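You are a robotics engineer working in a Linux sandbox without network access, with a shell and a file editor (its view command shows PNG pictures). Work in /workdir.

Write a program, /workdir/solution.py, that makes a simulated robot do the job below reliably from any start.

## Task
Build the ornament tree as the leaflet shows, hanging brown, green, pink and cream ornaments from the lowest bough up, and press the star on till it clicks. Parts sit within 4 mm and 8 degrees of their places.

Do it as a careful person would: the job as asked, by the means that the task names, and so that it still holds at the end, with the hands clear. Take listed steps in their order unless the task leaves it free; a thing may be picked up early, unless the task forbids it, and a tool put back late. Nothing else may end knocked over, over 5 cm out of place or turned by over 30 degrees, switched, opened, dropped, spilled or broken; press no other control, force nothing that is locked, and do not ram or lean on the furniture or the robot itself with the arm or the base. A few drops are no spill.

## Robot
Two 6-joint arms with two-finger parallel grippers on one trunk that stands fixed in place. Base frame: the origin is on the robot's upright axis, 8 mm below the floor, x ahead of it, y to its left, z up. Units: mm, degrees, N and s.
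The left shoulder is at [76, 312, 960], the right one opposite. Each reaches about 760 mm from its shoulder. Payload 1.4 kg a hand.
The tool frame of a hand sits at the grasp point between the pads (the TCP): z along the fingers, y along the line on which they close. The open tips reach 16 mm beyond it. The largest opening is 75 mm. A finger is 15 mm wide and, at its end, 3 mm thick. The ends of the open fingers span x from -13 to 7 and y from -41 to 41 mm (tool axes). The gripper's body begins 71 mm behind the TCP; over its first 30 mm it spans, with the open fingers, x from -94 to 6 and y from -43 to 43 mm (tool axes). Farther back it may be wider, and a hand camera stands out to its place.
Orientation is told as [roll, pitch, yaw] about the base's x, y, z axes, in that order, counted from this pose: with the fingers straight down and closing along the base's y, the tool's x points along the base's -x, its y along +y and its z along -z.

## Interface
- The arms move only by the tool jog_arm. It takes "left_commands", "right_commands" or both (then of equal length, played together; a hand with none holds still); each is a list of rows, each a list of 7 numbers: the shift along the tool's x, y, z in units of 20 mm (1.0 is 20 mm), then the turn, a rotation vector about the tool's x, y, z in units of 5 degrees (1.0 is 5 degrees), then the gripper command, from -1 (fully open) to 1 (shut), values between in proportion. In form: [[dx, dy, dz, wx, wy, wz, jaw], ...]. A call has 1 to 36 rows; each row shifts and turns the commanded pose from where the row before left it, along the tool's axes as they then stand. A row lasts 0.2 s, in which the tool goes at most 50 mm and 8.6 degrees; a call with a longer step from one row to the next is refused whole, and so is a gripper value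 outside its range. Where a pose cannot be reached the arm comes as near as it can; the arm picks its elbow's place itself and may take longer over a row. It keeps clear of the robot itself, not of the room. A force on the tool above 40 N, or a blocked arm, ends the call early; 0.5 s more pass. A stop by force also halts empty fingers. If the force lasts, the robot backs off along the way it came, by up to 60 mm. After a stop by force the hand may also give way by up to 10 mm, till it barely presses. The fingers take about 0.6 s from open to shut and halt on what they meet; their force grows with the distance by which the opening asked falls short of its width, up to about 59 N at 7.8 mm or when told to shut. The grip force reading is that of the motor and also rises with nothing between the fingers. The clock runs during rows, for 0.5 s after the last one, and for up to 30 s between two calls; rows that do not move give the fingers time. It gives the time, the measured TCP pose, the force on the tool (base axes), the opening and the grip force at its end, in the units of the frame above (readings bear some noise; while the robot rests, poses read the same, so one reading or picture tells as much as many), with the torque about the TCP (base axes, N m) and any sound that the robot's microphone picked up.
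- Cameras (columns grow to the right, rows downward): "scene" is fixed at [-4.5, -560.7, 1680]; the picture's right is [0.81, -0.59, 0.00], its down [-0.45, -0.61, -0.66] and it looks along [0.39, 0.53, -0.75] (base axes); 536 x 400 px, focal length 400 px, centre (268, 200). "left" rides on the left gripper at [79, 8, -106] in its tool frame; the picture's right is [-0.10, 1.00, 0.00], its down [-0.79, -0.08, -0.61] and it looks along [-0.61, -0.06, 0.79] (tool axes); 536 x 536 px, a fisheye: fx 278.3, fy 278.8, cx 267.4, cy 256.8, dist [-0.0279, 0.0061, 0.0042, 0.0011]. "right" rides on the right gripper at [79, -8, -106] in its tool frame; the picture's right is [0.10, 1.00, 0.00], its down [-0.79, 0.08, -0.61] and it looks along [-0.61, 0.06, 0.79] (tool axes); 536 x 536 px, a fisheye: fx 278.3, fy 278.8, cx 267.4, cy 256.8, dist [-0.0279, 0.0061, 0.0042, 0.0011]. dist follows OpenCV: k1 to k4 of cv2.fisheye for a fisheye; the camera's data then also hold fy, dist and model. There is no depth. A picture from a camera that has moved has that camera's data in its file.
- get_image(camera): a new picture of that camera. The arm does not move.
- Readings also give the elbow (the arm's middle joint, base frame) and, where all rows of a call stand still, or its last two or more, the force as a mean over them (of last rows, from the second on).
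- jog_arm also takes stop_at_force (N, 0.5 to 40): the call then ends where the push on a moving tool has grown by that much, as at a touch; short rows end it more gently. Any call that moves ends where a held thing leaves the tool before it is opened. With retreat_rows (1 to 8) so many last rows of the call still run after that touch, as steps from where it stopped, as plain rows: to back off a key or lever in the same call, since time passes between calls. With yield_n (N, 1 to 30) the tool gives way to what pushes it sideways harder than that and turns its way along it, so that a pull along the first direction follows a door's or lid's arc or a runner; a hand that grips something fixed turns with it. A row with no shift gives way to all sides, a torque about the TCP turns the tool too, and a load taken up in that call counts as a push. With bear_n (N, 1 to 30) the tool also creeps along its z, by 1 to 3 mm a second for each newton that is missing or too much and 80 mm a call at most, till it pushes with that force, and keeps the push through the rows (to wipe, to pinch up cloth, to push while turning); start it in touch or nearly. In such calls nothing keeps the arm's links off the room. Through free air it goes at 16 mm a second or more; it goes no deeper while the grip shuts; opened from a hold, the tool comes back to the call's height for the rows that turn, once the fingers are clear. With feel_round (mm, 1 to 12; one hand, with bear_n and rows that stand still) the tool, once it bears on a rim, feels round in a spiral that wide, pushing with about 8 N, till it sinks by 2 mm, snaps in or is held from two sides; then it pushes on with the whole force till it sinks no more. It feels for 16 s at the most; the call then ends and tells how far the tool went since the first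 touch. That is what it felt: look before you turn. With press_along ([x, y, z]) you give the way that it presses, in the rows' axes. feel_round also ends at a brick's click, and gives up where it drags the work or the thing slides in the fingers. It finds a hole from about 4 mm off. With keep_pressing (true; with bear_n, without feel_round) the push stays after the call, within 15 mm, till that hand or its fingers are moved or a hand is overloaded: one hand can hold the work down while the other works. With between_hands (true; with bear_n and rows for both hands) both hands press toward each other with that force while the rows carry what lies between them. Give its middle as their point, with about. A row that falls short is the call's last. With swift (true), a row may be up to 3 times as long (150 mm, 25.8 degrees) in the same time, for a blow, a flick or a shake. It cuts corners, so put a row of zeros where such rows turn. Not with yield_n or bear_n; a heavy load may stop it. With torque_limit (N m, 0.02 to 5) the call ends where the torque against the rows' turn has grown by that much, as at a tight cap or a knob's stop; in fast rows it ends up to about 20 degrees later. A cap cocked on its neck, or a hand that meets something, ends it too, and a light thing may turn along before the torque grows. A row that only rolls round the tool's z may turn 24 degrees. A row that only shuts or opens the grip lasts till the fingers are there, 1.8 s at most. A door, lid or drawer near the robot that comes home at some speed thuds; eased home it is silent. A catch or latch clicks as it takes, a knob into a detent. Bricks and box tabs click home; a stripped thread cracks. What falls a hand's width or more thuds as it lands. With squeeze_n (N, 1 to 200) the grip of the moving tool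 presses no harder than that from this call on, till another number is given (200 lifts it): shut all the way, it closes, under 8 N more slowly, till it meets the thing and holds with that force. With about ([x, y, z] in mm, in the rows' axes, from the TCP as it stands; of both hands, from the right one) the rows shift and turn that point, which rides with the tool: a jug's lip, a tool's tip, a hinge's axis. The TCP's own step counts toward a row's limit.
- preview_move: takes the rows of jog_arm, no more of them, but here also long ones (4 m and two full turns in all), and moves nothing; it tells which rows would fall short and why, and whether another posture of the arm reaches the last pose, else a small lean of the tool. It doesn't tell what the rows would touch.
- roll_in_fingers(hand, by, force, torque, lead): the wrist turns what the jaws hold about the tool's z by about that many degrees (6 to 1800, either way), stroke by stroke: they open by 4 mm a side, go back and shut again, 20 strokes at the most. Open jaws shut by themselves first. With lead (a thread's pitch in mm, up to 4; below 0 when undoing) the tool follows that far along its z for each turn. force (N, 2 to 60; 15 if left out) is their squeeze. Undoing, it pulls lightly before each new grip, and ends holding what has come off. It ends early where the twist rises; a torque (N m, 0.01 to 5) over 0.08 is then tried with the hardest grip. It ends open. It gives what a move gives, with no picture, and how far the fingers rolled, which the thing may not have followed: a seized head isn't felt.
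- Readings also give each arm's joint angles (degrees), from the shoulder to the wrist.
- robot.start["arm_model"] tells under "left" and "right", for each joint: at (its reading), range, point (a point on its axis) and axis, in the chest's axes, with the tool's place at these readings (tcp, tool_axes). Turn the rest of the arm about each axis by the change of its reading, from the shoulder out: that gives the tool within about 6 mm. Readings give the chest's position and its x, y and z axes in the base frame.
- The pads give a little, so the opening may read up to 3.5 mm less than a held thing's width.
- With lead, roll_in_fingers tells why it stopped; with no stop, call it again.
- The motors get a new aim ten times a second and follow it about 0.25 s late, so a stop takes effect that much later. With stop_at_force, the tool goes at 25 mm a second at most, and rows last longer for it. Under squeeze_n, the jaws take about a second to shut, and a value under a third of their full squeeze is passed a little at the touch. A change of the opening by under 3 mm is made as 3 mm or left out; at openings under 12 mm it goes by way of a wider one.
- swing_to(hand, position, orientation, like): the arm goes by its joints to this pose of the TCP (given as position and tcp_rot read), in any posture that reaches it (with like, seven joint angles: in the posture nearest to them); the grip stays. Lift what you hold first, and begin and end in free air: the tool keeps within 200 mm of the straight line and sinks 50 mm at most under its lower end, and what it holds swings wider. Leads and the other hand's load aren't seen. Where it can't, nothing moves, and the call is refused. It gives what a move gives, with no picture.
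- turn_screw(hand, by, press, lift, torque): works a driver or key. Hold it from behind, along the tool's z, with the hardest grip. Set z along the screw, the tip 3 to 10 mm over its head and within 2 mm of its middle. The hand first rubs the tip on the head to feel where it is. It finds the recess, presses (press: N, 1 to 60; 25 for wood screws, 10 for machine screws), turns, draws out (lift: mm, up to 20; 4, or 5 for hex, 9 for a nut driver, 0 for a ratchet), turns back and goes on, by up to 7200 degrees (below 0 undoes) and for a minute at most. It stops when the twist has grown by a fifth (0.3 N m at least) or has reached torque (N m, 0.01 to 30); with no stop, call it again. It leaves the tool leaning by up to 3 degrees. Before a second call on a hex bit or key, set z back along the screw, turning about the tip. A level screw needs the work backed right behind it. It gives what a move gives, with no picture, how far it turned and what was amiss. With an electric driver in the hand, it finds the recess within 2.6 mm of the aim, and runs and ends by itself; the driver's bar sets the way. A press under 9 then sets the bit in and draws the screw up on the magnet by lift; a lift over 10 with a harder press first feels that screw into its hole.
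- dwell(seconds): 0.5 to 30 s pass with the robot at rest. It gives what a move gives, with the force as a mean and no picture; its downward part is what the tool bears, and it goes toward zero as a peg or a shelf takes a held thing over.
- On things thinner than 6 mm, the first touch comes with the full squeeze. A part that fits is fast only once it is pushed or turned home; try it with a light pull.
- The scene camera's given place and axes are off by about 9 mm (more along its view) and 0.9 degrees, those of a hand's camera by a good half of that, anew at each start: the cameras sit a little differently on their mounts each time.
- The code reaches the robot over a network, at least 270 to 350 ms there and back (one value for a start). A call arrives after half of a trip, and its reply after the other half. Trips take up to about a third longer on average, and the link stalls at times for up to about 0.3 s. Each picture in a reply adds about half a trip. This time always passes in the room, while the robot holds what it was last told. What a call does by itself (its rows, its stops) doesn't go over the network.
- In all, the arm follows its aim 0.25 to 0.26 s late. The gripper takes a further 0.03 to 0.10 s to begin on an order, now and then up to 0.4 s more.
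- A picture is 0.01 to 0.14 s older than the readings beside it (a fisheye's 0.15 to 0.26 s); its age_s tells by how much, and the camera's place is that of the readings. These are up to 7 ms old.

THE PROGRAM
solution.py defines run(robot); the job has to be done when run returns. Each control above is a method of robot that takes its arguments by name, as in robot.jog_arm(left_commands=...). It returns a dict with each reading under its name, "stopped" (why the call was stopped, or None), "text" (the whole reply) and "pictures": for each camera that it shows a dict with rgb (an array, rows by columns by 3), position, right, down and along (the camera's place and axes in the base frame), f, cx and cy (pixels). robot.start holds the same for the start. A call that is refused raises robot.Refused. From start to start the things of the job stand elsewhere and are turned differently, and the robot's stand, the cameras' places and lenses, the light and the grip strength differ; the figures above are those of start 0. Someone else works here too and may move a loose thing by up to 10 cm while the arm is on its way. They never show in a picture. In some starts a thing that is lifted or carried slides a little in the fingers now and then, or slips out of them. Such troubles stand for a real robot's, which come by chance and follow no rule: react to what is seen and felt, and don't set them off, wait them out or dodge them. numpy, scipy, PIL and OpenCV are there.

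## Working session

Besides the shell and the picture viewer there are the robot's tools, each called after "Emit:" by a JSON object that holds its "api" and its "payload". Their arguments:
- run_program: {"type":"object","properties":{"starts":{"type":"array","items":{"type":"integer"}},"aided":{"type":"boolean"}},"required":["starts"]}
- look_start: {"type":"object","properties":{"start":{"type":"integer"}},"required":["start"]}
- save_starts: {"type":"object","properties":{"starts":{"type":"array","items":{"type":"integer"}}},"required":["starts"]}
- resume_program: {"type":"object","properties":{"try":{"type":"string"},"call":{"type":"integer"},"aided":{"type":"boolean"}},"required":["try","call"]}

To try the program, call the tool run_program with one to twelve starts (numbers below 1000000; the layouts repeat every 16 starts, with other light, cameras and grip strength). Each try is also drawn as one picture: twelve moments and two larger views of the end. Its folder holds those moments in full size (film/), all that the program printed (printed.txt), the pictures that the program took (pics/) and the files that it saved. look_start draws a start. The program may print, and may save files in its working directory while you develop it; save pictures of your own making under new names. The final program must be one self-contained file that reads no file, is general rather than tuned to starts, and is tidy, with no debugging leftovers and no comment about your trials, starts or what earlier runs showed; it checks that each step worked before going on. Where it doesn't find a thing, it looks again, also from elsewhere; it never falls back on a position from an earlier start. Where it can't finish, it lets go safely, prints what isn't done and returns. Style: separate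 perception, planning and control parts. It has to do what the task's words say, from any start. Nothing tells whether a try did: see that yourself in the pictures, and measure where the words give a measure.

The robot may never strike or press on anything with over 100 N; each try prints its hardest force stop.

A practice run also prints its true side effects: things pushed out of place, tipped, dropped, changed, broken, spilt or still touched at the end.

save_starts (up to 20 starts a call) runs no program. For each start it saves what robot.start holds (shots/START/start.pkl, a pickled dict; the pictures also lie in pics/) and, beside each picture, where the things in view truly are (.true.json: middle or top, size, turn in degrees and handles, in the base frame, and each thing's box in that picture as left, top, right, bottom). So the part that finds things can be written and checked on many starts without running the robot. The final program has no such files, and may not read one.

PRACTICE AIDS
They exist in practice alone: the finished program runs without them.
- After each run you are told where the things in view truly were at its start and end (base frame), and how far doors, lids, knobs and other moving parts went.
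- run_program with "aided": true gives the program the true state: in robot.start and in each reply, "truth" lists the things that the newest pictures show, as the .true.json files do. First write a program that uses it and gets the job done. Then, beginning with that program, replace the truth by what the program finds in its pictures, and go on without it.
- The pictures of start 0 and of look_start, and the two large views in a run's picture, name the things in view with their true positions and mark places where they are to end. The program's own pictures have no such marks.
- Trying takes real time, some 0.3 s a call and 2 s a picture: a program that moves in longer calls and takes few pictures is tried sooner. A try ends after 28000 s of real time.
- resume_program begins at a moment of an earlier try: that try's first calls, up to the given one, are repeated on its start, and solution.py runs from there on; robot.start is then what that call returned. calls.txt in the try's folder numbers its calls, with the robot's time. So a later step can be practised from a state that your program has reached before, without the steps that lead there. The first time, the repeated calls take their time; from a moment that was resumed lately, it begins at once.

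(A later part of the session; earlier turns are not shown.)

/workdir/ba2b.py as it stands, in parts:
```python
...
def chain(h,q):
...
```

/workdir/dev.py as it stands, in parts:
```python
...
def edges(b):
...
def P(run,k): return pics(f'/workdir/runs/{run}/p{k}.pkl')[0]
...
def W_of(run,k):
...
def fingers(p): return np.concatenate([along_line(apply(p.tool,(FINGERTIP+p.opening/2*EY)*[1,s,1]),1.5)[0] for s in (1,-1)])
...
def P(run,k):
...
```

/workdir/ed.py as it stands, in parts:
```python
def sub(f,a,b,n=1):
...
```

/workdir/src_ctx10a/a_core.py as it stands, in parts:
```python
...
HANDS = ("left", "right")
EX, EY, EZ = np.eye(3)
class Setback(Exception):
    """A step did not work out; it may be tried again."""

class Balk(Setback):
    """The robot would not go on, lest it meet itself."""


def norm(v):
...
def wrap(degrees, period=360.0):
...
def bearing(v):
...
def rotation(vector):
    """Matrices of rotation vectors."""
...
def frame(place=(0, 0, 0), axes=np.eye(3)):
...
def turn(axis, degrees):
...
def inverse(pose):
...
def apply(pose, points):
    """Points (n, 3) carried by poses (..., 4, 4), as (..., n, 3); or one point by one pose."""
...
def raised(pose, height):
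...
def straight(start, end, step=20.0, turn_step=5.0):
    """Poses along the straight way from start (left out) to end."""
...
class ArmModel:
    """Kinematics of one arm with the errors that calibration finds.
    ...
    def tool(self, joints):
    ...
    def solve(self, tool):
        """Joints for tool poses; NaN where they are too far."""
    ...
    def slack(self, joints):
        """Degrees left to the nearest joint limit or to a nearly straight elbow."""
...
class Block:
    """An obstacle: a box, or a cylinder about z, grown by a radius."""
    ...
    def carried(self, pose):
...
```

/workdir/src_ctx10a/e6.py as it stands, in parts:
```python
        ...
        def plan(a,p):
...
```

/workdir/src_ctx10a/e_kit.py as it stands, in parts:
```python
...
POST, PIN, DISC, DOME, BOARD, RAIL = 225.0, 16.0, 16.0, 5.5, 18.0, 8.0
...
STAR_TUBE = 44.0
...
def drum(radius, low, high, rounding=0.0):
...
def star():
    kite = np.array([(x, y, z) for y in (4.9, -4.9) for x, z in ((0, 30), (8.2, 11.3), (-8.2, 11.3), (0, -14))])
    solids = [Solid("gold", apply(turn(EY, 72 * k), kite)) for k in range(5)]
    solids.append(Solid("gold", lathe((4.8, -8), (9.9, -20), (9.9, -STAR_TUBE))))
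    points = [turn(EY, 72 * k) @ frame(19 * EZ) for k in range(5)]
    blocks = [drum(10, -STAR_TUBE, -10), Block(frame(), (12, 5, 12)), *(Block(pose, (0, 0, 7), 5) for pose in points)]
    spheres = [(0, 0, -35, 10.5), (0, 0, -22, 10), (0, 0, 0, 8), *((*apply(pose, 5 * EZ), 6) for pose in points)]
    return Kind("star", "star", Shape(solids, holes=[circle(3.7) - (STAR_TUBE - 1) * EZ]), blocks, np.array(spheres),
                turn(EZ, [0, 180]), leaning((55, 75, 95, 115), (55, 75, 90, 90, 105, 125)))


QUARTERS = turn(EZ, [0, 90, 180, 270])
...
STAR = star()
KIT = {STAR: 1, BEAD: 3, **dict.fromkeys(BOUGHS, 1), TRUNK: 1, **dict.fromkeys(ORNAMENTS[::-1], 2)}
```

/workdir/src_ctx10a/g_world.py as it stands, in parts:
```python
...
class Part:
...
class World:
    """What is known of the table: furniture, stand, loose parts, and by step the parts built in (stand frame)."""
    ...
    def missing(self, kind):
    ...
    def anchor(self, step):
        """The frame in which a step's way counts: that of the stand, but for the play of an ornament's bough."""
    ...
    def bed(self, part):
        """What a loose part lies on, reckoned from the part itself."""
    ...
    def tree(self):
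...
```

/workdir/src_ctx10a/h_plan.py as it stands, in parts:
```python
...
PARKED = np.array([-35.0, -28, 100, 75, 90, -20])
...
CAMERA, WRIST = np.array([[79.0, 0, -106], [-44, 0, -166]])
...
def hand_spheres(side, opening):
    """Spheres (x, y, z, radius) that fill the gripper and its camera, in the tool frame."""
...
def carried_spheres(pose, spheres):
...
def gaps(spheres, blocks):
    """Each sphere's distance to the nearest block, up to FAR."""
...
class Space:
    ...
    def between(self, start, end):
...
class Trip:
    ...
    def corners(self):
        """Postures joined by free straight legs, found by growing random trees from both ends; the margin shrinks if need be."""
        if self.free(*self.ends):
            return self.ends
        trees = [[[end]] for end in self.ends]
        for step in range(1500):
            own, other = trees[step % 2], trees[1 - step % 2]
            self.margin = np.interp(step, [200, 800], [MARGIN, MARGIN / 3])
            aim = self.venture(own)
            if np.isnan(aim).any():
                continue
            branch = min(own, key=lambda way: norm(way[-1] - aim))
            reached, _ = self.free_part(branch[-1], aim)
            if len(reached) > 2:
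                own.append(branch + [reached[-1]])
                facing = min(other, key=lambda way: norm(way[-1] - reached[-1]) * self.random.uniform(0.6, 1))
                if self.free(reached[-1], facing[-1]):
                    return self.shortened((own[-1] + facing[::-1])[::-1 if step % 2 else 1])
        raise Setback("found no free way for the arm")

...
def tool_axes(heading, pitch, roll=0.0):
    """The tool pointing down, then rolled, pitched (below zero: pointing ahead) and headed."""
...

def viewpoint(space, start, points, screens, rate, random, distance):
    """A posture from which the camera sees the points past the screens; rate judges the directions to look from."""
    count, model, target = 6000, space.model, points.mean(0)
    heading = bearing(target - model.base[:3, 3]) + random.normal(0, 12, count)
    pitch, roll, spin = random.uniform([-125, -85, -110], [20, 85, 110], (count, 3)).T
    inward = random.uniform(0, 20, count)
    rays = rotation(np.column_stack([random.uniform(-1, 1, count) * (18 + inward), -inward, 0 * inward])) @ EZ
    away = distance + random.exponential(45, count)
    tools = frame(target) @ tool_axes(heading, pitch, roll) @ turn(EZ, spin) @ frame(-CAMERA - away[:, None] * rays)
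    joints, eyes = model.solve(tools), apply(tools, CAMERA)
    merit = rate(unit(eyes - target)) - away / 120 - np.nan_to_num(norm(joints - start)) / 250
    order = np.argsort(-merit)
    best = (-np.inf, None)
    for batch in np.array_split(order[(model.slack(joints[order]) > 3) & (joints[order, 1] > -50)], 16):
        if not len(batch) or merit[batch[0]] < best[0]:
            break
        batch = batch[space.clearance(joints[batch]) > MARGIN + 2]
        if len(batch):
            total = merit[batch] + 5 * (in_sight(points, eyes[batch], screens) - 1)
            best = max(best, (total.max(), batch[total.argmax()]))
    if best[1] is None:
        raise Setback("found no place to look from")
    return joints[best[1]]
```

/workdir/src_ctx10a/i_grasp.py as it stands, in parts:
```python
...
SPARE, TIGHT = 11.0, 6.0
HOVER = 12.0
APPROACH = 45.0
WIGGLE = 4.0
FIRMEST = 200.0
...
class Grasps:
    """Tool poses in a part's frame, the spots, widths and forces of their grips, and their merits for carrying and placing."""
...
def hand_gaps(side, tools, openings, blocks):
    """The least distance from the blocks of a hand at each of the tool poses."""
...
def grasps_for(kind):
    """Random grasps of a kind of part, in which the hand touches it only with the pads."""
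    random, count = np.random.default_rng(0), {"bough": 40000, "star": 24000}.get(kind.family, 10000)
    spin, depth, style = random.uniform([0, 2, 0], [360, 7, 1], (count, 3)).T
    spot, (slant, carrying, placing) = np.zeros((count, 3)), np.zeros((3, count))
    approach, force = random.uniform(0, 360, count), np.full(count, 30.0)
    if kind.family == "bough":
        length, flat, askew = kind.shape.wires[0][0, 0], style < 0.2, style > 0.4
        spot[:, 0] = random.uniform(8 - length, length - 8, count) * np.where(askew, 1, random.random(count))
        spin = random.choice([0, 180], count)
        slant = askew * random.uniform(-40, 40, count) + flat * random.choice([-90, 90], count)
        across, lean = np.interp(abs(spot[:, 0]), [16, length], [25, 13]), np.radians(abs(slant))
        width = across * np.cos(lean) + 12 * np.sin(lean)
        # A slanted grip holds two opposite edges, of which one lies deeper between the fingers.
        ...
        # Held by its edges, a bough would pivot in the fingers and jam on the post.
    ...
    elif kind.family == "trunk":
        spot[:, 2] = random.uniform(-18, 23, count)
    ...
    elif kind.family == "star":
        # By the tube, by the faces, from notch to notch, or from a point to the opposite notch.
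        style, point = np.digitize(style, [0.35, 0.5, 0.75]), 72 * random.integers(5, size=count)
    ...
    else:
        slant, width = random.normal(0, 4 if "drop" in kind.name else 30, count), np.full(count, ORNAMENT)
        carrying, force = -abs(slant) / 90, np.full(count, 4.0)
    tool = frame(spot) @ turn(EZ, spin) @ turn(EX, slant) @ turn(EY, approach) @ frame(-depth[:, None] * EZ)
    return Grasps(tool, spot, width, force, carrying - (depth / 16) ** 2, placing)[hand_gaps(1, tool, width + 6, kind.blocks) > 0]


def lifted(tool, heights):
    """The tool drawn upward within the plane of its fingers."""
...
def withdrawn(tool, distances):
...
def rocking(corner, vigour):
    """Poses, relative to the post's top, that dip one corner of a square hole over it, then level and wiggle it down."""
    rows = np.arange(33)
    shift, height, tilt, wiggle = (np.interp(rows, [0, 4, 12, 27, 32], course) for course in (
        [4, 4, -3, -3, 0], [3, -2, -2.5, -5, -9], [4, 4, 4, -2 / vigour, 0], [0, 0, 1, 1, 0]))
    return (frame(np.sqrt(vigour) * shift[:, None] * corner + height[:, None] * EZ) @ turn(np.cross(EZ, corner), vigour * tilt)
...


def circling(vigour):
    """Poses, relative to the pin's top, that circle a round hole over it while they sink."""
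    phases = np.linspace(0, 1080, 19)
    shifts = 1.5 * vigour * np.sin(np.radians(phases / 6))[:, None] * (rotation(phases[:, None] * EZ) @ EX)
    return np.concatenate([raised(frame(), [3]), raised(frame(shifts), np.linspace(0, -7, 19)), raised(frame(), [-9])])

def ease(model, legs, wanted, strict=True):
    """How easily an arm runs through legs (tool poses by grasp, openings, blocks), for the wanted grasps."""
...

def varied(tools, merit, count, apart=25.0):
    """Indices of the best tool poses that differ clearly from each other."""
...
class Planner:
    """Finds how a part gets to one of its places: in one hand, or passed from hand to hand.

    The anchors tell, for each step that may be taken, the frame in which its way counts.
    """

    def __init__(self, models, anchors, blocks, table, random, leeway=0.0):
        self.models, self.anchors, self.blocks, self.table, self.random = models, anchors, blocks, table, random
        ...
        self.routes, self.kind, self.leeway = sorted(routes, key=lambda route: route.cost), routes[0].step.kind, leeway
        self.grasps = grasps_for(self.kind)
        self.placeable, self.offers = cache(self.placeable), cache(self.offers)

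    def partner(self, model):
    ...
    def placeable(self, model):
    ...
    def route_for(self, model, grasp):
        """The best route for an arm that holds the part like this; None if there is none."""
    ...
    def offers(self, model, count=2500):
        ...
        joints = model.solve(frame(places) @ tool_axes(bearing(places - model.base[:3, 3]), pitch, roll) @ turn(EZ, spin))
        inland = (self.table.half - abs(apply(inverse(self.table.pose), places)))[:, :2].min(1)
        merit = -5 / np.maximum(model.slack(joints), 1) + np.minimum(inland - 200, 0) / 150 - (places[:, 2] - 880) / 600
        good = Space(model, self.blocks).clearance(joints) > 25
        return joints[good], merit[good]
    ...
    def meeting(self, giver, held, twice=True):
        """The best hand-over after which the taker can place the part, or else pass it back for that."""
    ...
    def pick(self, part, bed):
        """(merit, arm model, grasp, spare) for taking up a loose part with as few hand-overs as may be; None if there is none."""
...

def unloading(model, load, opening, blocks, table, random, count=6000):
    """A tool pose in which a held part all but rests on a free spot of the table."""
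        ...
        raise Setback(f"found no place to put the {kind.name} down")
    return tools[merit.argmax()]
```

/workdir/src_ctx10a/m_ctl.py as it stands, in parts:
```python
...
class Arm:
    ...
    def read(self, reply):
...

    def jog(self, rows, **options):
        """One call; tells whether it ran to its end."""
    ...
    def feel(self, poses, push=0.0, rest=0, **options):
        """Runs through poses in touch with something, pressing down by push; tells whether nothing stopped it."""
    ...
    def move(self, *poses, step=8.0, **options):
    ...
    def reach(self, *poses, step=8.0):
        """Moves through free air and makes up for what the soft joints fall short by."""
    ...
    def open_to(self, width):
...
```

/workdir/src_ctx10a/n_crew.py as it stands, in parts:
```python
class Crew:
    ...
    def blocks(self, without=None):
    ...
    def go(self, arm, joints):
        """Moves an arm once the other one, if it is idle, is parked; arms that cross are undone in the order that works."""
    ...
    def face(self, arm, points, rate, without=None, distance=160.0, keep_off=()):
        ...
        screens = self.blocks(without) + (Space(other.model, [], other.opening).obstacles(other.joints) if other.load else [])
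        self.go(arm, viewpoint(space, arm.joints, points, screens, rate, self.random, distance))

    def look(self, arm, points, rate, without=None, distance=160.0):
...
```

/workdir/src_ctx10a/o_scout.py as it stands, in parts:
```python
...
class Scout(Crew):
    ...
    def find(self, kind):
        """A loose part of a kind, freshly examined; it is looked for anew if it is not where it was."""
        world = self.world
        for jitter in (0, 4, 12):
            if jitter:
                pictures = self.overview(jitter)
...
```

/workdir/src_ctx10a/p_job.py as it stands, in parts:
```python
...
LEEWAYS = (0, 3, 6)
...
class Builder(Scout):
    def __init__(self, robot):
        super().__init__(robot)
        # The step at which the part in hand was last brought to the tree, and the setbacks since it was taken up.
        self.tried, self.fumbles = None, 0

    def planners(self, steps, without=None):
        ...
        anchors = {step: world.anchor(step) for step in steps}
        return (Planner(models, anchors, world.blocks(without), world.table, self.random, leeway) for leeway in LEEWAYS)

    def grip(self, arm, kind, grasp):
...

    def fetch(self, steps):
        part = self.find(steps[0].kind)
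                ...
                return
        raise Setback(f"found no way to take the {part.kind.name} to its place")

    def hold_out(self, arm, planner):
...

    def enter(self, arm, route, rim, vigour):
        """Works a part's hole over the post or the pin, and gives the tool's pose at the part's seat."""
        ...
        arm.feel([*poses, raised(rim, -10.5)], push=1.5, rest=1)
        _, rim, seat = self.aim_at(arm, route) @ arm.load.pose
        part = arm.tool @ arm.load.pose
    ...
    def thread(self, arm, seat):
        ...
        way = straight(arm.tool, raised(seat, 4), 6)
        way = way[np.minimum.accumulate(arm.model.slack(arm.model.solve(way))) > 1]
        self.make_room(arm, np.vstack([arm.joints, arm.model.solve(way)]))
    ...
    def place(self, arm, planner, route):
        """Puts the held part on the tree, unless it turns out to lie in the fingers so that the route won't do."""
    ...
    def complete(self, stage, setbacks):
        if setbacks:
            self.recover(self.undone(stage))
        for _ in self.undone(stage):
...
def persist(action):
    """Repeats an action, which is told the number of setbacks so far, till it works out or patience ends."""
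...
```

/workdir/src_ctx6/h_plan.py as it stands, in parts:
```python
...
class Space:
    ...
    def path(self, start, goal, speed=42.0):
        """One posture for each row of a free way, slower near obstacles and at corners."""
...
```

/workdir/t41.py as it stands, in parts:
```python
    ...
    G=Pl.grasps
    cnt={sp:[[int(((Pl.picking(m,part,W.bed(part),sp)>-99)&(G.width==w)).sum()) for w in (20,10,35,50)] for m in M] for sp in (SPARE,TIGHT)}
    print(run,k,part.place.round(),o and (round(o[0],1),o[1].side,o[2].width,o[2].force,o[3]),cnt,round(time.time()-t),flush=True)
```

```bash
cd /workdir && cat > /tmp/e.py <<'E'
from ed import *
sub('src/a_core.py','''class Balk(Setback):''','''class Impasse(Setback):
    """No free way to a posture was found."""


class Balk(Setback):''')
sub('src/h_plan.py','raise Setback("found no free way for the arm")','raise Impasse("found no free way for the arm")')
sub('src/h_plan.py','''def viewpoint(space, start, points, screens, rate, random, distance):
    """A posture from which the camera sees the points past the screens; rate judges the directions to look from."""''',
'''def viewpoint(space, start, points, screens, rate, random, distance, roaming):
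    """A posture from which the camera sees the points past the screens.

    Rate judges the directions to look from; the lower the roaming, the nearer the posture is to the start.
    """''')
sub('src/h_plan.py','np.nan_to_num(norm(joints - start)) / 250','np.nan_to_num(norm(joints - start)) / roaming')
sub('src/n_crew.py','''        self.go(arm, viewpoint(space, arm.joints, points, screens, rate, self.random, distance))
''','''        try:
            self.go(arm, viewpoint(space, arm.joints, points, screens, rate, self.random, distance, 250))
        except Impasse:
            self.go(arm, viewpoint(space, PARKED, points, screens, rate, self.random, distance, 40))
''')
sub('src/o_scout.py','''it is looked for anew if it is not where it was."""
        world = self.world
        for jitter in (0, 4, 12):
            if jitter:''','''the table is searched anew if any such part has gone astray."""
        world = self.world
        for jitter in (0, 4, 12):
            if jitter or world.missing(kind) > 0:''')
sub('src/e_kit.py','''    blocks = [drum(10, -STAR_TUBE, -10), Block(frame(), (12, 5, 12)), *(Block(pose, (0, 0, 7), 5) for pose in points)]
''','''    blocks = [drum(10, -STAR_TUBE, -10), drum(15, -5, 5).carried(turn(EX, 90)), *(Block(pose, (2, 3, 7), 2) for pose in points)]
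''')
between('src/i_grasp.py','''        # By the tube, by the faces''','''    else:
        slant, width = random.normal''','''        # By the tube, by the faces, or from a point to the opposite notch.
        style = np.digitize(style, [0.6, 0.75])
        point, over = 72 * random.integers(1, 5, count) * (style == 2), random.choice([0, 180], count)
        outward = np.choose(style, [random.uniform(-41, -32, count), random.uniform(0, 8, count), 5])
        spot = outward[:, None] * (rotation(point[:, None] * EY) @ EZ)
        spin, slant = np.choose(style, [spin, over, 90]), (style == 2) * (point + over + 90)
        width, depth = np.choose(style, [20.0, 10, 50]), depth + np.choose(style, [5, 4, 6])
        carrying, placing = np.choose(style, [0, 0, -3]), np.choose(style, [0, -1, -np.inf])
        # Pinched hard or aslant by its rim, the star would spring out of the fingers.
        carrying, force = carrying - (style == 2) * abs(wrap(approach - 90, 180)) / 15, np.where(style == 2, 7, FIRMEST)
        give = np.where(style, give, 0)
''')
sub('src/i_grasp.py','''approach, force = random.uniform(0, 360, count), np.full(count, 30.0)''','''approach, force, give = random.uniform(0, 360, count), np.full(count, 30.0), 6''')
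sub('src/i_grasp.py','''    return Grasps(tool, spot, width, force, carrying - (depth / 16) ** 2, placing)[hand_gaps(1, tool, width + 6, kind.blocks) > 0]
''','''    clear = hand_gaps(1, tool, width + give, kind.blocks) > 0
    return Grasps(tool, spot, width, force, carrying - (depth / 16) ** 2, placing)[clear]
''')
sub('src/i_grasp.py','"star": 24000','"star": 40000')
sub('src/i_grasp.py','shifts = 1.5 * vigour * np.sin','shifts = (1 + vigour) * np.sin')
sub('src/i_grasp.py','''the frame in which its way counts.
    """

    def __init__(self, models, anchors, blocks, table, random, leeway=0.0):''','''the frame in which its way counts. The leeway is the cost of
    the makeshifts that it puts up with, and caprice makes it try other grasps than the best ones.
    """

    def __init__(self, models, anchors, blocks, table, random, leeway=0.0, caprice=0.0):''')
sub('src/i_grasp.py','''        self.grasps = grasps_for(self.kind)
''','''        grasps = grasps_for(self.kind)
        self.grasps = replace(grasps, carrying=grasps.carrying - caprice * random.random(len(grasps.tool)) ** 0.2)
''')
open('src/i_grasp.py','a').write('')
sub('src/i_grasp.py','''        inland = (self.table.half - abs(apply(inverse(self.table.pose), places)))[:, :2].min(1)
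        merit = -5 / np.maximum(model.slack(joints), 1) + np.minimum(inland - 200, 0) / 150 - (places[:, 2] - 880) / 600
''','''        merit = np.minimum(inland(self.table, places) - 200, 0) / 150 - (places[:, 2] - 880) / 600
        merit -= 5 / np.maximum(model.slack(joints), 1)
''')
sub('src/i_grasp.py','''def varied(tools''','''def inland(table, places):
    """How far places are from the table's edges."""
    return (table.half - abs(apply(inverse(table.pose), places)))[:, :2].min(1)


def varied(tools''')
between('src/i_grasp.py','def unloading(','    return tools[merit.argmax()]','''def room_round(kind, poses, blocks, table):
    """How far a part that lies in each of the poses is from all but the table."""
    return gaps(carried_spheres(poses, kind.spheres), [block for block in blocks if block is not table]).min(-1)


def stretch(model, places):
    """How far places are from the distance at which an arm works best."""
    return abs(norm((places - model.base[:3, 3])[:, :2]) - 360)


def shoving(model, part, blocks, bed, table, random, count=12000):
    """(merit, tool poses, shift): how the fingertips come down beside a loose part and push it to a handier spot."""
    kind, level, opening = part.kind, part.kind.lowest(part.pose), np.full(count, FORK)
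    course, behind, length, share, pitch, roll, spin = random.uniform(
        [0, 15, 30, 0, -70, -40, -115], [360, 55, 130, 0.4, 10, 40, 115], (count, 7)).T
    way = rotation(course[:, None] * EZ) @ EX
    tips, shifts = part.place - behind[:, None] * way, length[:, None] * way
    start = frame(tips) @ tool_axes(bearing(tips - model.base[:3, 3]), pitch, roll) @ turn(EZ, spin) @ frame(-16 * EZ)
    lowest = apply(start, hand_spheres(model.side, FORK)[:4, :3])[..., 2].min(-1)
    start = raised(start, level + 4 + share * (part.place[2] - level) - lowest)
    end = frame(shifts + (behind[:, None] - 15) * way) @ start
    tools = np.stack([raised(start, APPROACH), raised(start, 15), start, frame(shifts / 2) @ start, end, raised(end, APPROACH)], 1)
    room = room_round(kind, frame(np.linspace(0, 1, 6)[:, None, None] * shifts) @ part.pose, blocks, table)
    wanted = (room.min(0) > np.minimum(room[0], 0) - 1) & (inland(table, part.place + shifts) > 60)
    merit = ease(model, [(tools[:, :3], opening, blocks + bed + part.blocks), (tools[:, 3:], opening, blocks)], wanted)
    merit += room[-1] / 20 - stretch(model, part.place + shifts) / 50 - behind / 30
    return merit.max(), tools[merit.argmax(), ::2], shifts[merit.argmax()]


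def unloading(model, load, opening, blocks, table, random, count=6000):
    """A tool pose in which a held part all but rests on a free spot of the table."""
    kind = load.kind
    spots = apply(table.pose, random.uniform(-1, 1, (count, 3)) * (table.half - 90) * [1, 1, 0] + table.half * EZ)
    tilt, drop = random.exponential(8, count), 2 + random.exponential(6, count)
    poses = turn(EZ, random.uniform(0, 360, count)) @ turn(EX, tilt) @ turn(EZ, random.uniform(0, 360, count))
    poses = poses @ random.choice(kind.rests.reshape(-1, 4, 4), count) @ random.choice(kind.alike, count)
    poses = frame(spots) @ raised(poses, drop - kind.lowest(poses))
    tools, room = poses @ inverse(load.pose), room_round(kind, poses, blocks, table)
    legs = [(np.concatenate([lifted(tools, [0, APPROACH]), withdrawn(tools, [APPROACH])], 1), np.full(count, opening + SPARE), blocks)]
    merit = ease(model, legs, room > 10) + room / 15 - tilt / 8 - drop / 5 - (stretch(model, spots) / 70) ** 2
    if merit.max() == -np.inf:
        raise Setback(f"found no place to put the {kind.name} down")
''')
sub('src/i_grasp.py','''HOVER = 12.0
''','''# The opening of a hand that pushes a part.
FORK = 12
HOVER = 12.0
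''')
f='src/p_job.py'
sub(f,'''        # The step at which the part in hand was last brought to the tree, and the setbacks since it was taken up.
        self.tried, self.fumbles = None, 0
''','''        # The step at which the part in hand was last brought to the tree.
        self.tried = None
        # The setbacks since the stage was begun, and since the part was taken up.
        self.setbacks, self.fumbles = 0, 0
''')
sub(f,'''        return (Planner(models, anchors, world.blocks(without), world.table, self.random, leeway) for leeway in LEEWAYS)
''','''        for leeway in LEEWAYS:
            yield Planner(models, anchors, world.blocks(without), world.table, self.random, leeway, 1.5 * min(self.setbacks, 3))
''')
sub(f,'''        if setbacks:
            self.recover''','''        self.setbacks = setbacks
        if setbacks:
            self.recover''')
sub(f,'''        raise Setback(f"found no way to take the {part.kind.name} to its place")
''','''        if part.refusals > 1:
            self.shove(part)
        raise Setback(f"found no way to take the {part.kind.name} from where it lay")
''')
sub(f,'''    def fetch(self, steps):''','''    def shove(self, part):
        """Pushes a loose part to a handier spot, if a hand can get at it."""
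        world = self.world
        plans = [(*shoving(arm.model, part, world.blocks(part), world.bed(part), world.table, self.random), arm) for arm in self.arms]
        merit, (above, start, end), shift, arm = max(plans, key=lambda plan: plan[0])
        print('SHOVE', merit, shift)
        if merit > -np.inf:
            arm.open_to(FORK)
            self.go(arm, arm.model.solve(above))
            arm.reach(start)
            arm.feel(straight(start, end, 5), stop_at_force=20)
            part.pose = frame(shift + (arm.tool - end)[:3, 3]) @ part.pose
            arm.move(raised(arm.tool, APPROACH), touching=True)

    def fetch(self, steps):''')
between(f,'''    def enter(self''','''        _, rim, seat = self.aim_at''','''    def find_pin(self, arm, rim, lowered):
        """Lowers a part's hole over the pin, feeling to the sides if it lands on the tip; gives the shift that did it."""
        for aside in frame(3 * np.array([0 * EX, EX, -EX, EY, -EY])):
            arm.reach(aside @ raised(rim, PIN + 4), step=4)
            arm.move(aside @ raised(rim, 10), aside @ lowered, step=4)
            if arm.tool[2, 3] < lowered[2, 3] + 7:
                return aside
            print('PECK')
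            arm.move(aside @ raised(rim, PIN + 4), step=4, touching=True)
        raise Setback(f"the {arm.load.kind.name} did not go over the pin")

    def enter(self, arm, route, rim, vigour):
        """Works a part's hole over the post or the pin, and gives the tool's pose at the part's seat."""
        stand, top = self.world.stand, self.world.stand[:3, 3]
        if route.step.kind is STAR:
            poses = circling(vigour) @ rim
            arm.reach(raised(rim, 4), step=4)
            arm.move(poses[0])
        else:
            corner = min((stand @ QUARTERS @ turn(EZ, 45))[:, :3, 0], key=lambda way: way @ (top - apply(rim, WRIST)))
            poses = frame(top) @ rocking(corner, vigour) @ frame(-top) @ rim
            poses = self.find_pin(arm, rim, [*arm.within_reach(poses), rim][0]) @ poses
        arm.feel(arm.within_reach(poses), push=1.5, rest=1)
''')
sub(f,'''        way = way[np.minimum.accumulate(arm.model.slack(arm.model.solve(way))) > 1]''','''        way = way[np.minimum.accumulate(arm.model.slack(arm.model.solve(way))) > 1]''')
sub('src/m_ctl.py','''    def jog(self, rows''','''    def within_reach(self, poses):
        return poses[self.model.slack(self.model.solve(poses)) > 1]

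    def jog(self, rows''')
sub('src/i_grasp.py','''    rows = np.arange(33)
    shift, height, tilt, wiggle = (np.interp(rows, [0, 4, 12, 27, 32], course) for course in (
        [4, 4, -3, -3, 0], [3, -2, -2.5, -5, -9], [4, 4, 4, -2 / vigour, 0], [0, 0, 1, 1, 0]))''','''    rows = np.arange(34)
    shift, height, tilt, wiggle = (np.interp(rows, [0, 4, 12, 27, 32, 33], course) for course in (
        [4, 4, -3, -3, 0, 0], [3, -2, -2.5, -5, -9, -10.5], [4, 4, 4, -2 / vigour, 0, 0], [0, 0, 1, 1, 0, 0]))''')
sub('src/i_grasp.py','raised(frame(), [-9])])','raised(frame(), [-9, -10.5])])')
E
cat ed.py; PYTHONPATH=. python3 /tmp/e.py && sed -n '/^def grasps_for/,/^def lifted/p' src/i_grasp.py | tail -28 && tail -8 src/i_grasp.py && sed -n '/def enter/,/def thread/p' src/p_job.py | tail -12
```

```text
def sub(f,a,b,n=1):
    f='/workdir/src/'+f.removesuffix('.py')+'.py';s=open(f).read();assert a in s,(f,a);open(f,'w').write(s.replace(a,b,n))
def between(f,a,b,new):
    f='/workdir/src/'+f.removesuffix('.py')+'.py';s=open(f).read();i=s.index(a);j=s.index(b,i+1) if b else len(s);open(f,'w').write(s[:i]+new+s[j:])Traceback (most recent call last):
  File "/tmp/e.py", line 2, in <module>
    sub('src/a_core.py','''class Balk(Setback):''','''class Impasse(Setback):
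    ~~~^^^^^^^^^^^^^^^^^^^^^^^^^^^^^^^^^^^^^^^^^^^^^^^^^^^^^^^^^^^^^^^^^^^^^^
        """No free way to a posture was found."""
        ^^^^^^^^^^^^^^^^^^^^^^^^^^^^^^^^^^^^^^^^^
    
    
    
    
    class Balk(Setback):''')
    ^^^^^^^^^^^^^^^^^^^^^^^^
  File "/workdir/ed.py", line 2, in sub
    f='/workdir/src/'+f.removesuffix('.py')+'.py';s=open(f).read();assert a in s,(f,a);open(f,'w').write(s.replace(a,b,n))
                                                    ~~~~^^^
FileNotFoundError: [Errno 2] No such file or directory: '/workdir/src/src/a_core.py'
```

```bash
cd /workdir && sed -i "s/f.removesuffix/f.removeprefix('src\/').removesuffix/" ed.py && PYTHONPATH=. python3 /tmp/e.py && tail -6 src/i_grasp.py && sed -n '/def enter/,/def thread/p' src/p_job.py | tail -12; sed -i 's/(20,10,35,50)/(20,10,50)/; s/;W.boards+=.*RAILS\]//' t41.py; (timeout 500 python3 t41.py 024_start45 023_start29 024_start40 024_start41 024_start43 024_start47 024_start35 024_start37 > /tmp/a.txt 2>&1 &) ; timeout 500 python3 t41.py 020_start16 020_start17 020_start18 020_start20 020_start22 020_start23 023_start26 023_start60 023_start30; sleep 5; cat /tmp/a.txt
```

```text
    merit = ease(model, legs, room > 10) + room / 15 - tilt / 8 - drop / 5 - (stretch(model, spots) / 70) ** 2
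    if merit.max() == -np.inf:
        raise Setback(f"found no place to put the {kind.name} down")
    return tools[merit.argmax()]


            corner = min((stand @ QUARTERS @ turn(EZ, 45))[:, :3, 0], key=lambda way: way @ (top - apply(rim, WRIST)))
            poses = frame(top) @ rocking(corner, vigour) @ frame(-top) @ rim
            poses = self.find_pin(arm, rim, [*arm.within_reach(poses), rim][0]) @ poses
        arm.feel(arm.within_reach(poses), push=1.5, rest=1)
        _, rim, seat = self.aim_at(arm, route) @ arm.load.pose
        part = arm.tool @ arm.load.pose
        print('ENTRY', twist_between(rim, part).round(1))
        if part[2, 3] > rim[2, 3] - 4.8 or norm((part - rim)[:2, 3]) > 4:
            raise Setback(f"the {route.step.kind.name} did not go onto the post")
        return raised(arm.tool, seat[2, 3] - part[2, 3])

    def thread(self, arm, seat):
020_start16 16 [342. 383. 760.] (np.float64(-4.1), 1, array([20.]), array([200.]), 11.0) {11.0: [[328, 0, 0], [0, 0, 0]], 6.0: [[393, 0, 0], [0, 0, 0]]} 9
020_start17 16 [448. 473. 758.] (np.float64(-5.0), 1, array([20.]), array([200.]), 11.0) {11.0: [[3, 0, 217], [0, 0, 0]], 6.0: [[10, 0, 218], [0, 0, 0]]} 6
020_start18 1 [213. 489. 762.] (np.float64(-4.5), 1, array([20.]), array([200.]), 11.0) {11.0: [[176, 0, 37], [0, 0, 0]], 6.0: [[227, 0, 38], [0, 0, 0]]} 5
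020_start20 16 [177. 504. 753.] (np.float64(-4.1), 1, array([20.]), array([200.]), 11.0) {11.0: [[478, 0, 14], [0, 0, 0]], 6.0: [[630, 0, 14], [0, 0, 0]]} 6
020_start22 16 [155. 527. 760.] (np.float64(-3.4), 1, array([20.]), array([200.]), 11.0) {11.0: [[1323, 0, 482], [0, 0, 0]], 6.0: [[1484, 0, 506], [0, 0, 0]]} 7
020_start23 16 [508. 354. 744.] (np.float64(-4.3), 1, array([20.]), array([200.]), 11.0) {11.0: [[422, 0, 92], [0, 0, 0]], 6.0: [[529, 0, 101], [0, 0, 0]]} 5
023_start26 16 [294. 566. 771.] (np.float64(-6.0), 1, array([20.]), array([200.]), 11.0) {11.0: [[300, 0, 263], [0, 0, 0]], 6.0: [[358, 0, 291], [0, 0, 0]]} 10
023_start60 16 [428. 377. 763.] (np.float64(-2.6), 1, array([20.]), array([200.]), 11.0) {11.0: [[206, 0, 564], [0, 0, 0]], 6.0: [[244, 0, 578], [0, 0, 0]]} 3
023_start30 16 [252. 419. 765.] (np.float64(-4.6), 1, array([20.]), array([200.]), 11.0) {11.0: [[8, 0, 214], [0, 0, 0]], 6.0: [[8, 0, 215], [0, 0, 0]]} 6
024_start45 16 [240. 454. 751.] (np.float64(-7.6), 1, array([20.]), array([200.]), 11.0) {11.0: [[67, 0, 0], [0, 0, 0]], 6.0: [[425, 0, 0], [0, 0, 0]]} 13
023_start29 16 [242. 453. 752.] (np.float64(-7.7), 1, array([20.]), array([200.]), 11.0) {11.0: [[4, 0, 3], [0, 0, 0]], 6.0: [[432, 0, 6], [0, 0, 0]]} 10
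024_start40 16 [294. 435. 764.] (np.float64(-4.0), 1, array([20.]), array([200.]), 11.0) {11.0: [[180, 0, 293], [0, 0, 0]], 6.0: [[212, 0, 318], [0, 0, 0]]} 6
024_start41 16 [332. 241. 764.] (np.float64(-4.8), 1, array([20.]), array([200.]), 11.0) {11.0: [[57, 0, 271], [0, 0, 3]], 6.0: [[69, 0, 292], [0, 0, 5]]} 9
024_start43 16 [376. 206. 751.] (np.float64(-4.0), 1, array([20.]), array([200.]), 11.0) {11.0: [[907, 0, 15], [0, 0, 0]], 6.0: [[1149, 0, 15], [1, 0, 0]]} 9
024_start47 16 [246. 445. 747.] (np.float64(-5.7), 1, array([20.]), array([200.]), 11.0) {11.0: [[1175, 0, 32], [0, 0, 0]], 6.0: [[1438, 0, 32], [0, 0, 0]]} 12
```

```bash
cd /workdir && cat > t42.py <<'E'
# star chain in every layout, both turns
exec(open('dev.py').read())
for run in sys.argv[1:]:
  for q in (0,1):
    rng=np.random.default_rng(1)
    M=[ArmModel(h,next(P(run,k) for k in range(24,99) if P(run,k).hand==h).errors) for h in HANDS]
    k=max(k for k in range(1,17) if os.path.exists(f'runs/{run}/w{k}.pkl'))
    W=W_of(run,k);W.stand=W.stand@QUARTERS[q]
    S=W.stages[-1];part=[p for p in W.loose if p.kind is STAR][0];W.loose=[part];t=time.time()
    W.built={s:Part(s.kind,s.way[-1]) for sg in W.stages[:-1] for s in sg}
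    Pl=Planner(M,{s:W.anchor(s) for s in S},W.blocks(part),W.table,rng,0);o=Pl.pick(part,W.bed(part));G=Pl.grasps
    cnt=[[int(((Pl.placeable(m)>-99)&(G.width==w)).sum()) for w in (20,10)] for m in M];ch=[]
    if o:
        m,g=o[1:3]
        for _ in range(4):
            ch.append((m.side,int(g.width[0]),round(g.spot[0,2])))
            if Pl.route_for(m,g): ch.append('ok');break
            mt=Pl.meeting(m,g)
            if not mt: break
            m,g=Pl.partner(m),mt.grasp
    print(run,q,round(bearing(W.stand[:3,0])),o and round(o[0],1),cnt,[round(float(Pl.placeable(m).max()),1) for m in M],ch,flush=True)
E
(timeout 560 python3 t42.py 024_start45 023_start29 024_start40 024_start41 024_start43 024_start47 024_start35 024_start37 > /tmp/a.txt 2>&1 &) ; timeout 560 python3 t42.py 020_start16 020_start17 024_start50 020_start20 020_start22 020_start23 023_start26 023_start60 023_start30; sleep 15; cat /tmp/a.txt
```

```text
020_start16 0 -155 -4.1 [[282, 1214], [180, 656]] [-1.2, -1.2] [(1, 20, -40), (-1, 10, 8), 'ok']
020_start16 1 -65 -4.4 [[279, 1685], [85, 276]] [-1.3, -1.2] [(1, 20, -40), (-1, 10, 3), 'ok']
020_start17 0 154 -5.0 [[209, 851], [119, 545]] [-1.1, -1.2] [(1, 20, -34), (-1, 10, 5), 'ok']
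020_start17 1 -116 -4.9 [[5, 0], [206, 845]] [-1.9, -1.1] [(1, 20, -34), (-1, 10, 4), 'ok']
024_start50 0 92 -4.4 [[31, 0], [92, 288]] [-1.6, -1.2] [(1, 20, -36), (-1, 10, 8), 'ok']
024_start50 1 -178 -4.7 [[280, 1297], [51, 132]] [-1.1, -1.4] [(1, 20, -36), (-1, 10, 3), 'ok']
020_start20 0 86 -4.1 [[52, 0], [99, 286]] [-1.6, -1.3] [(1, 20, -41), (-1, 10, 3), 'ok']
020_start20 1 176 -6.2 [[218, 1212], [1, 0]] [-1.2, -2.1] [(1, 20, -38), (-1, 10, 8), (1, 20, -33), 'ok']
020_start22 0 100 -3.4 [[136, 0], [201, 833]] [-1.4, -1.1] [(1, 20, -40), (-1, 10, 8), 'ok']
020_start22 1 -170 -3.5 [[241, 1124], [131, 604]] [-1.2, -1.2] [(1, 20, -41), (-1, 10, 8), 'ok']
020_start23 0 81 -4.3 [[31, 0], [174, 574]] [-1.6, -1.2] [(1, 20, -41), (-1, 10, 7), 'ok']
020_start23 1 171 -4.4 [[257, 1216], [110, 366]] [-1.1, -1.2] [(1, 20, -41), (-1, 10, 7), 'ok']
023_start26 0 121 -6.0 [[250, 1090], [28, 0]] [-1.1, -1.3] [(1, 20, -37), (-1, 10, 8), (1, 20, -33), 'ok']
023_start26 1 -149 -4.3 [[290, 1105], [181, 675]] [-1.2, -1.2] [(1, 20, -37), (-1, 10, 8), 'ok']
023_start60 0 -109 -2.6 [[1, 0], [168, 511]] [-1.9, -1.2] [(1, 20, -36), 'ok']
023_start60 1 -19 -6.2 [[241, 1026], [43, 0]] [-1.1, -1.4] [(1, 20, -37), (-1, 10, 8), (1, 20, -34), 'ok']
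023_start30 0 115 -4.6 [[284, 1275], [116, 416]] [-1.2, -1.2] [(1, 20, -40), 'ok']
023_start30 1 -155 -4.4 [[306, 1083], [199, 790]] [-1.2, -1.1] [(1, 20, -40), (-1, 10, 7), 'ok']
024_start45 0 133 -7.6 [[253, 1324], [10, 0]] [-1.2, -1.6] [(1, 20, -40), (-1, 10, 8), (1, 20, -33), 'ok']
024_start45 1 -137 -4.6 [[182, 246], [220, 919]] [-1.3, -1.1] [(1, 20, -41), (-1, 10, 4), 'ok']
023_start29 0 134 -7.7 [[253, 1332], [8, 0]] [-1.2, -1.7] [(1, 20, -41), (-1, 10, 6), (1, 20, -33), 'ok']
023_start29 1 -136 -4.9 [[171, 49], [220, 924]] [-1.3, -1.1] [(1, 20, -41), (-1, 10, 6), 'ok']
024_start40 0 14 -4.0 [[259, 1163], [155, 643]] [-1.2, -1.1] [(1, 20, -37), (-1, 10, 7), 'ok']
024_start40 1 104 -3.9 [[158, 0], [182, 726]] [-1.4, -1.2] [(1, 20, -37), (-1, 10, 7), 'ok']
024_start41 0 45 -4.8 [[10, 0], [247, 1080]] [-1.7, -1.1] [(1, 20, -40), (-1, 10, 8), 'ok']
024_start41 1 135 -6.6 [[264, 1183], [4, 0]] [-1.1, -1.8] [(1, 20, -37), (-1, 10, 8), (1, 20, -33), 'ok']
024_start43 0 -19 -4.0 [[283, 1315], [110, 685]] [-1.1, -1.3] [(1, 20, -40), (-1, 10, 3), 'ok']
024_start43 1 71 -3.6 [[89, 0], [244, 1090]] [-1.4, -1.1] [(1, 20, -41), (-1, 10, 6), 'ok']
024_start47 0 105 -5.7 [[211, 890], [66, 0]] [-1.1, -1.2] [(1, 20, -41), (-1, 10, 8), (1, 20, -33), 'ok']
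024_start47 1 -165 -3.4 [[245, 1022], [201, 816]] [-1.1, -1.1] [(1, 20, -41), (-1, 10, 8), 'ok']
024_start35 0 68 -4.2 [[65, 0], [247, 1137]] [-1.4, -1.1] [(1, 20, -38), (-1, 10, 6), 'ok']
024_start35 1 158 -4.4 [[263, 1226], [139, 940]] [-1.1, -1.3] [(1, 20, -38), (-1, 10, 4), 'ok']
024_start37 0 93 -3.5 [[114, 0], [187, 663]] [-1.4, -1.1] [(1, 20, -39), (-1, 10, 8), 'ok']
024_start37 1 -177 -3.5 [[239, 1194], [130, 482]] [-1.1, -1.2] [(1, 20, -39), (-1, 10, 8), 'ok']
```

```bash
cd /workdir && cat > /tmp/e.py <<'E'
from ed import *
f='i_grasp'
sub(f,'''        give = np.where(style, give, 0)
''','')
sub(f,'''approach, force, give = random.uniform(0, 360, count), np.full(count, 30.0), 6''','''approach, force = random.uniform(0, 360, count), np.full(count, 30.0)''')
sub(f,'''    clear = hand_gaps(1, tool, width + give, kind.blocks) > 0
''','''    clear = hand_gaps(1, tool, width + 6, kind.blocks) > 0
    if kind is STAR:
        # Fingers that close on the tube must not graze a point, which would twist the star.
        clear &= (style > 0) | (hand_gaps(1, tool, width, kind.blocks[1:]) > 1.8)
''')
E
PYTHONPATH=. python3 /tmp/e.py; cat > mkres.py <<'E'
# mkres.py RUN K [extra code]: writes /tmp/res.py that resumes with world wK of RUN
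import sys,base64,pickle
exec(open('dev.py').read())
run,k=sys.argv[1:3];w=pickle.load(open(f'runs/{run}/w{k}.pkl','rb'))
w['errors']=[next(P(run,k) for k in range(24,99) if P(run,k).hand==h).errors for h in HANDS]
open('/tmp/res.py','w').write(f'''
import base64
def _build(self,stages):
    w=pickle.loads(base64.b64decode({base64.b64encode(pickle.dumps(w))!r}));W=World.__new__(World);W.stand=w['stand'];W.height=w['height'];W.mirages=[];K={{k.name:k for k in KIT}}
    W.fixtures,W.boards=[[Block(**d) for d in ds] for ds in w['blocks']];W.table,W.leaflet=W.fixtures[:2]
    W.loose=[Part(K[n],p) for n,p in w['loose']];S=list(itertools.chain(*stages));W.built={{}}
    for n,p in w['built']: W.built[min((s for s in S if s.kind.name==n),key=lambda s:norm((s.way[-1]-p)[:3,3]))]=Part(K[n],p)
    self.world=W
    for a,e in zip(self.arms,w['errors']): a.model=ArmModel(a.hand,e)
    {sys.argv[3] if len(sys.argv)>3 else 'pass'}
    for stage in stages: persist(partial(self.complete, stage))
Builder.build=_build
''')
E
(timeout 560 python3 t42.py 024_start45 023_start29 024_start41 024_start47 > /tmp/a.txt 2>&1 &) ; timeout 560 python3 t42.py  020_start17 020_start20 023_start26 023_start60 023_start30; sleep 10; cat /tmp/a.txt; grep -n -E "21(8|9)[0-9]" runs/024_start50/calls.txt | cut -c1-100 | tail; tail -3 runs/024_start50/calls.txt | cut -c1-100
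```

```text
020_start17 0 154 -6.8 [[139, 851], [84, 545]] [-1.1, -1.2] [(1, 20, -34), (-1, 10, 5), 'ok']
020_start17 1 -116 -6.7 [[0, 0], [140, 845]] [-inf, -1.1] [(1, 20, -34), (-1, 10, 3), 'ok']
020_start20 0 86 -4.1 [[17, 0], [70, 286]] [-1.7, -1.4] [(1, 20, -41), (-1, 10, 3), 'ok']
020_start20 1 176 -6.3 [[148, 1212], [0, 0]] [-1.2, -inf] [(1, 20, -38), (-1, 10, 8), (1, 20, -34), 'ok']
023_start26 0 121 -6.1 [[160, 1090], [12, 0]] [-1.2, -1.7] [(1, 20, -37), (-1, 10, 8), (1, 20, -33), 'ok']
023_start26 1 -149 -4.3 [[183, 1105], [119, 675]] [-1.2, -1.2] [(1, 20, -37), (-1, 10, 8), 'ok']
023_start60 0 -109 -4.5 [[0, 0], [110, 511]] [-inf, -1.2] [(1, 20, -39), (-1, 10, 7), 'ok']
023_start60 1 -19 -6.1 [[162, 1026], [19, 0]] [-1.1, -1.4] [(1, 20, -37), (-1, 10, 8), (1, 20, -33), 'ok']
023_start30 0 115 -4.6 [[202, 1275], [84, 416]] [-1.2, -1.3] [(1, 20, -40), 'ok']
023_start30 1 -155 -4.4 [[198, 1083], [132, 790]] [-1.2, -1.1] [(1, 20, -40), (-1, 10, 8), 'ok']
024_start45 0 133 -6.9 [[184, 1324], [0, 0]] [-1.2, -inf] [(1, 20, -40), (-1, 10, 8), (1, 20, -33), 'ok']
024_start45 1 -137 -4.6 [[129, 246], [148, 919]] [-1.4, -1.1] [(1, 20, -41), (-1, 10, 4), 'ok']
023_start29 0 134 -7.2 [[184, 1332], [0, 0]] [-1.2, -inf] [(1, 20, -41), (-1, 10, 8), (1, 20, -33), 'ok']
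023_start29 1 -136 -5.0 [[114, 49], [148, 924]] [-1.4, -1.1] [(1, 20, -41), (-1, 10, 6), 'ok']
024_start41 0 45 -4.4 [[0, 0], [167, 1080]] [-inf, -1.1] [(1, 20, -37), (-1, 10, 7), 'ok']
024_start41 1 135 -6.6 [[177, 1183], [0, 0]] [-1.1, -inf] [(1, 20, -37), (-1, 10, 5), (1, 20, -33), 'ok']
024_start47 0 105 -5.4 [[139, 890], [39, 0]] [-1.2, -1.4] [(1, 20, -41), (-1, 10, 8), (1, 20, -33), 'ok']
024_start47 1 -165 -3.4 [[163, 1022], [133, 816]] [-1.1, -1.1] [(1, 20, -41), (-1, 10, 8), 'ok']
724:724 2185.2 s jog_arm
725:725 2186.5 s jog_arm
726:726 2191.9 s jog_arm
727:727 2193.2 s jog_arm
728:728 2194.6 s jog_arm
729:729 2196.9 s jog_arm
730:730 2197.2 s get_image
794 2360.0 s jog_arm
795 2361.2 s jog_arm
796 2362.2 s jog_arm
```

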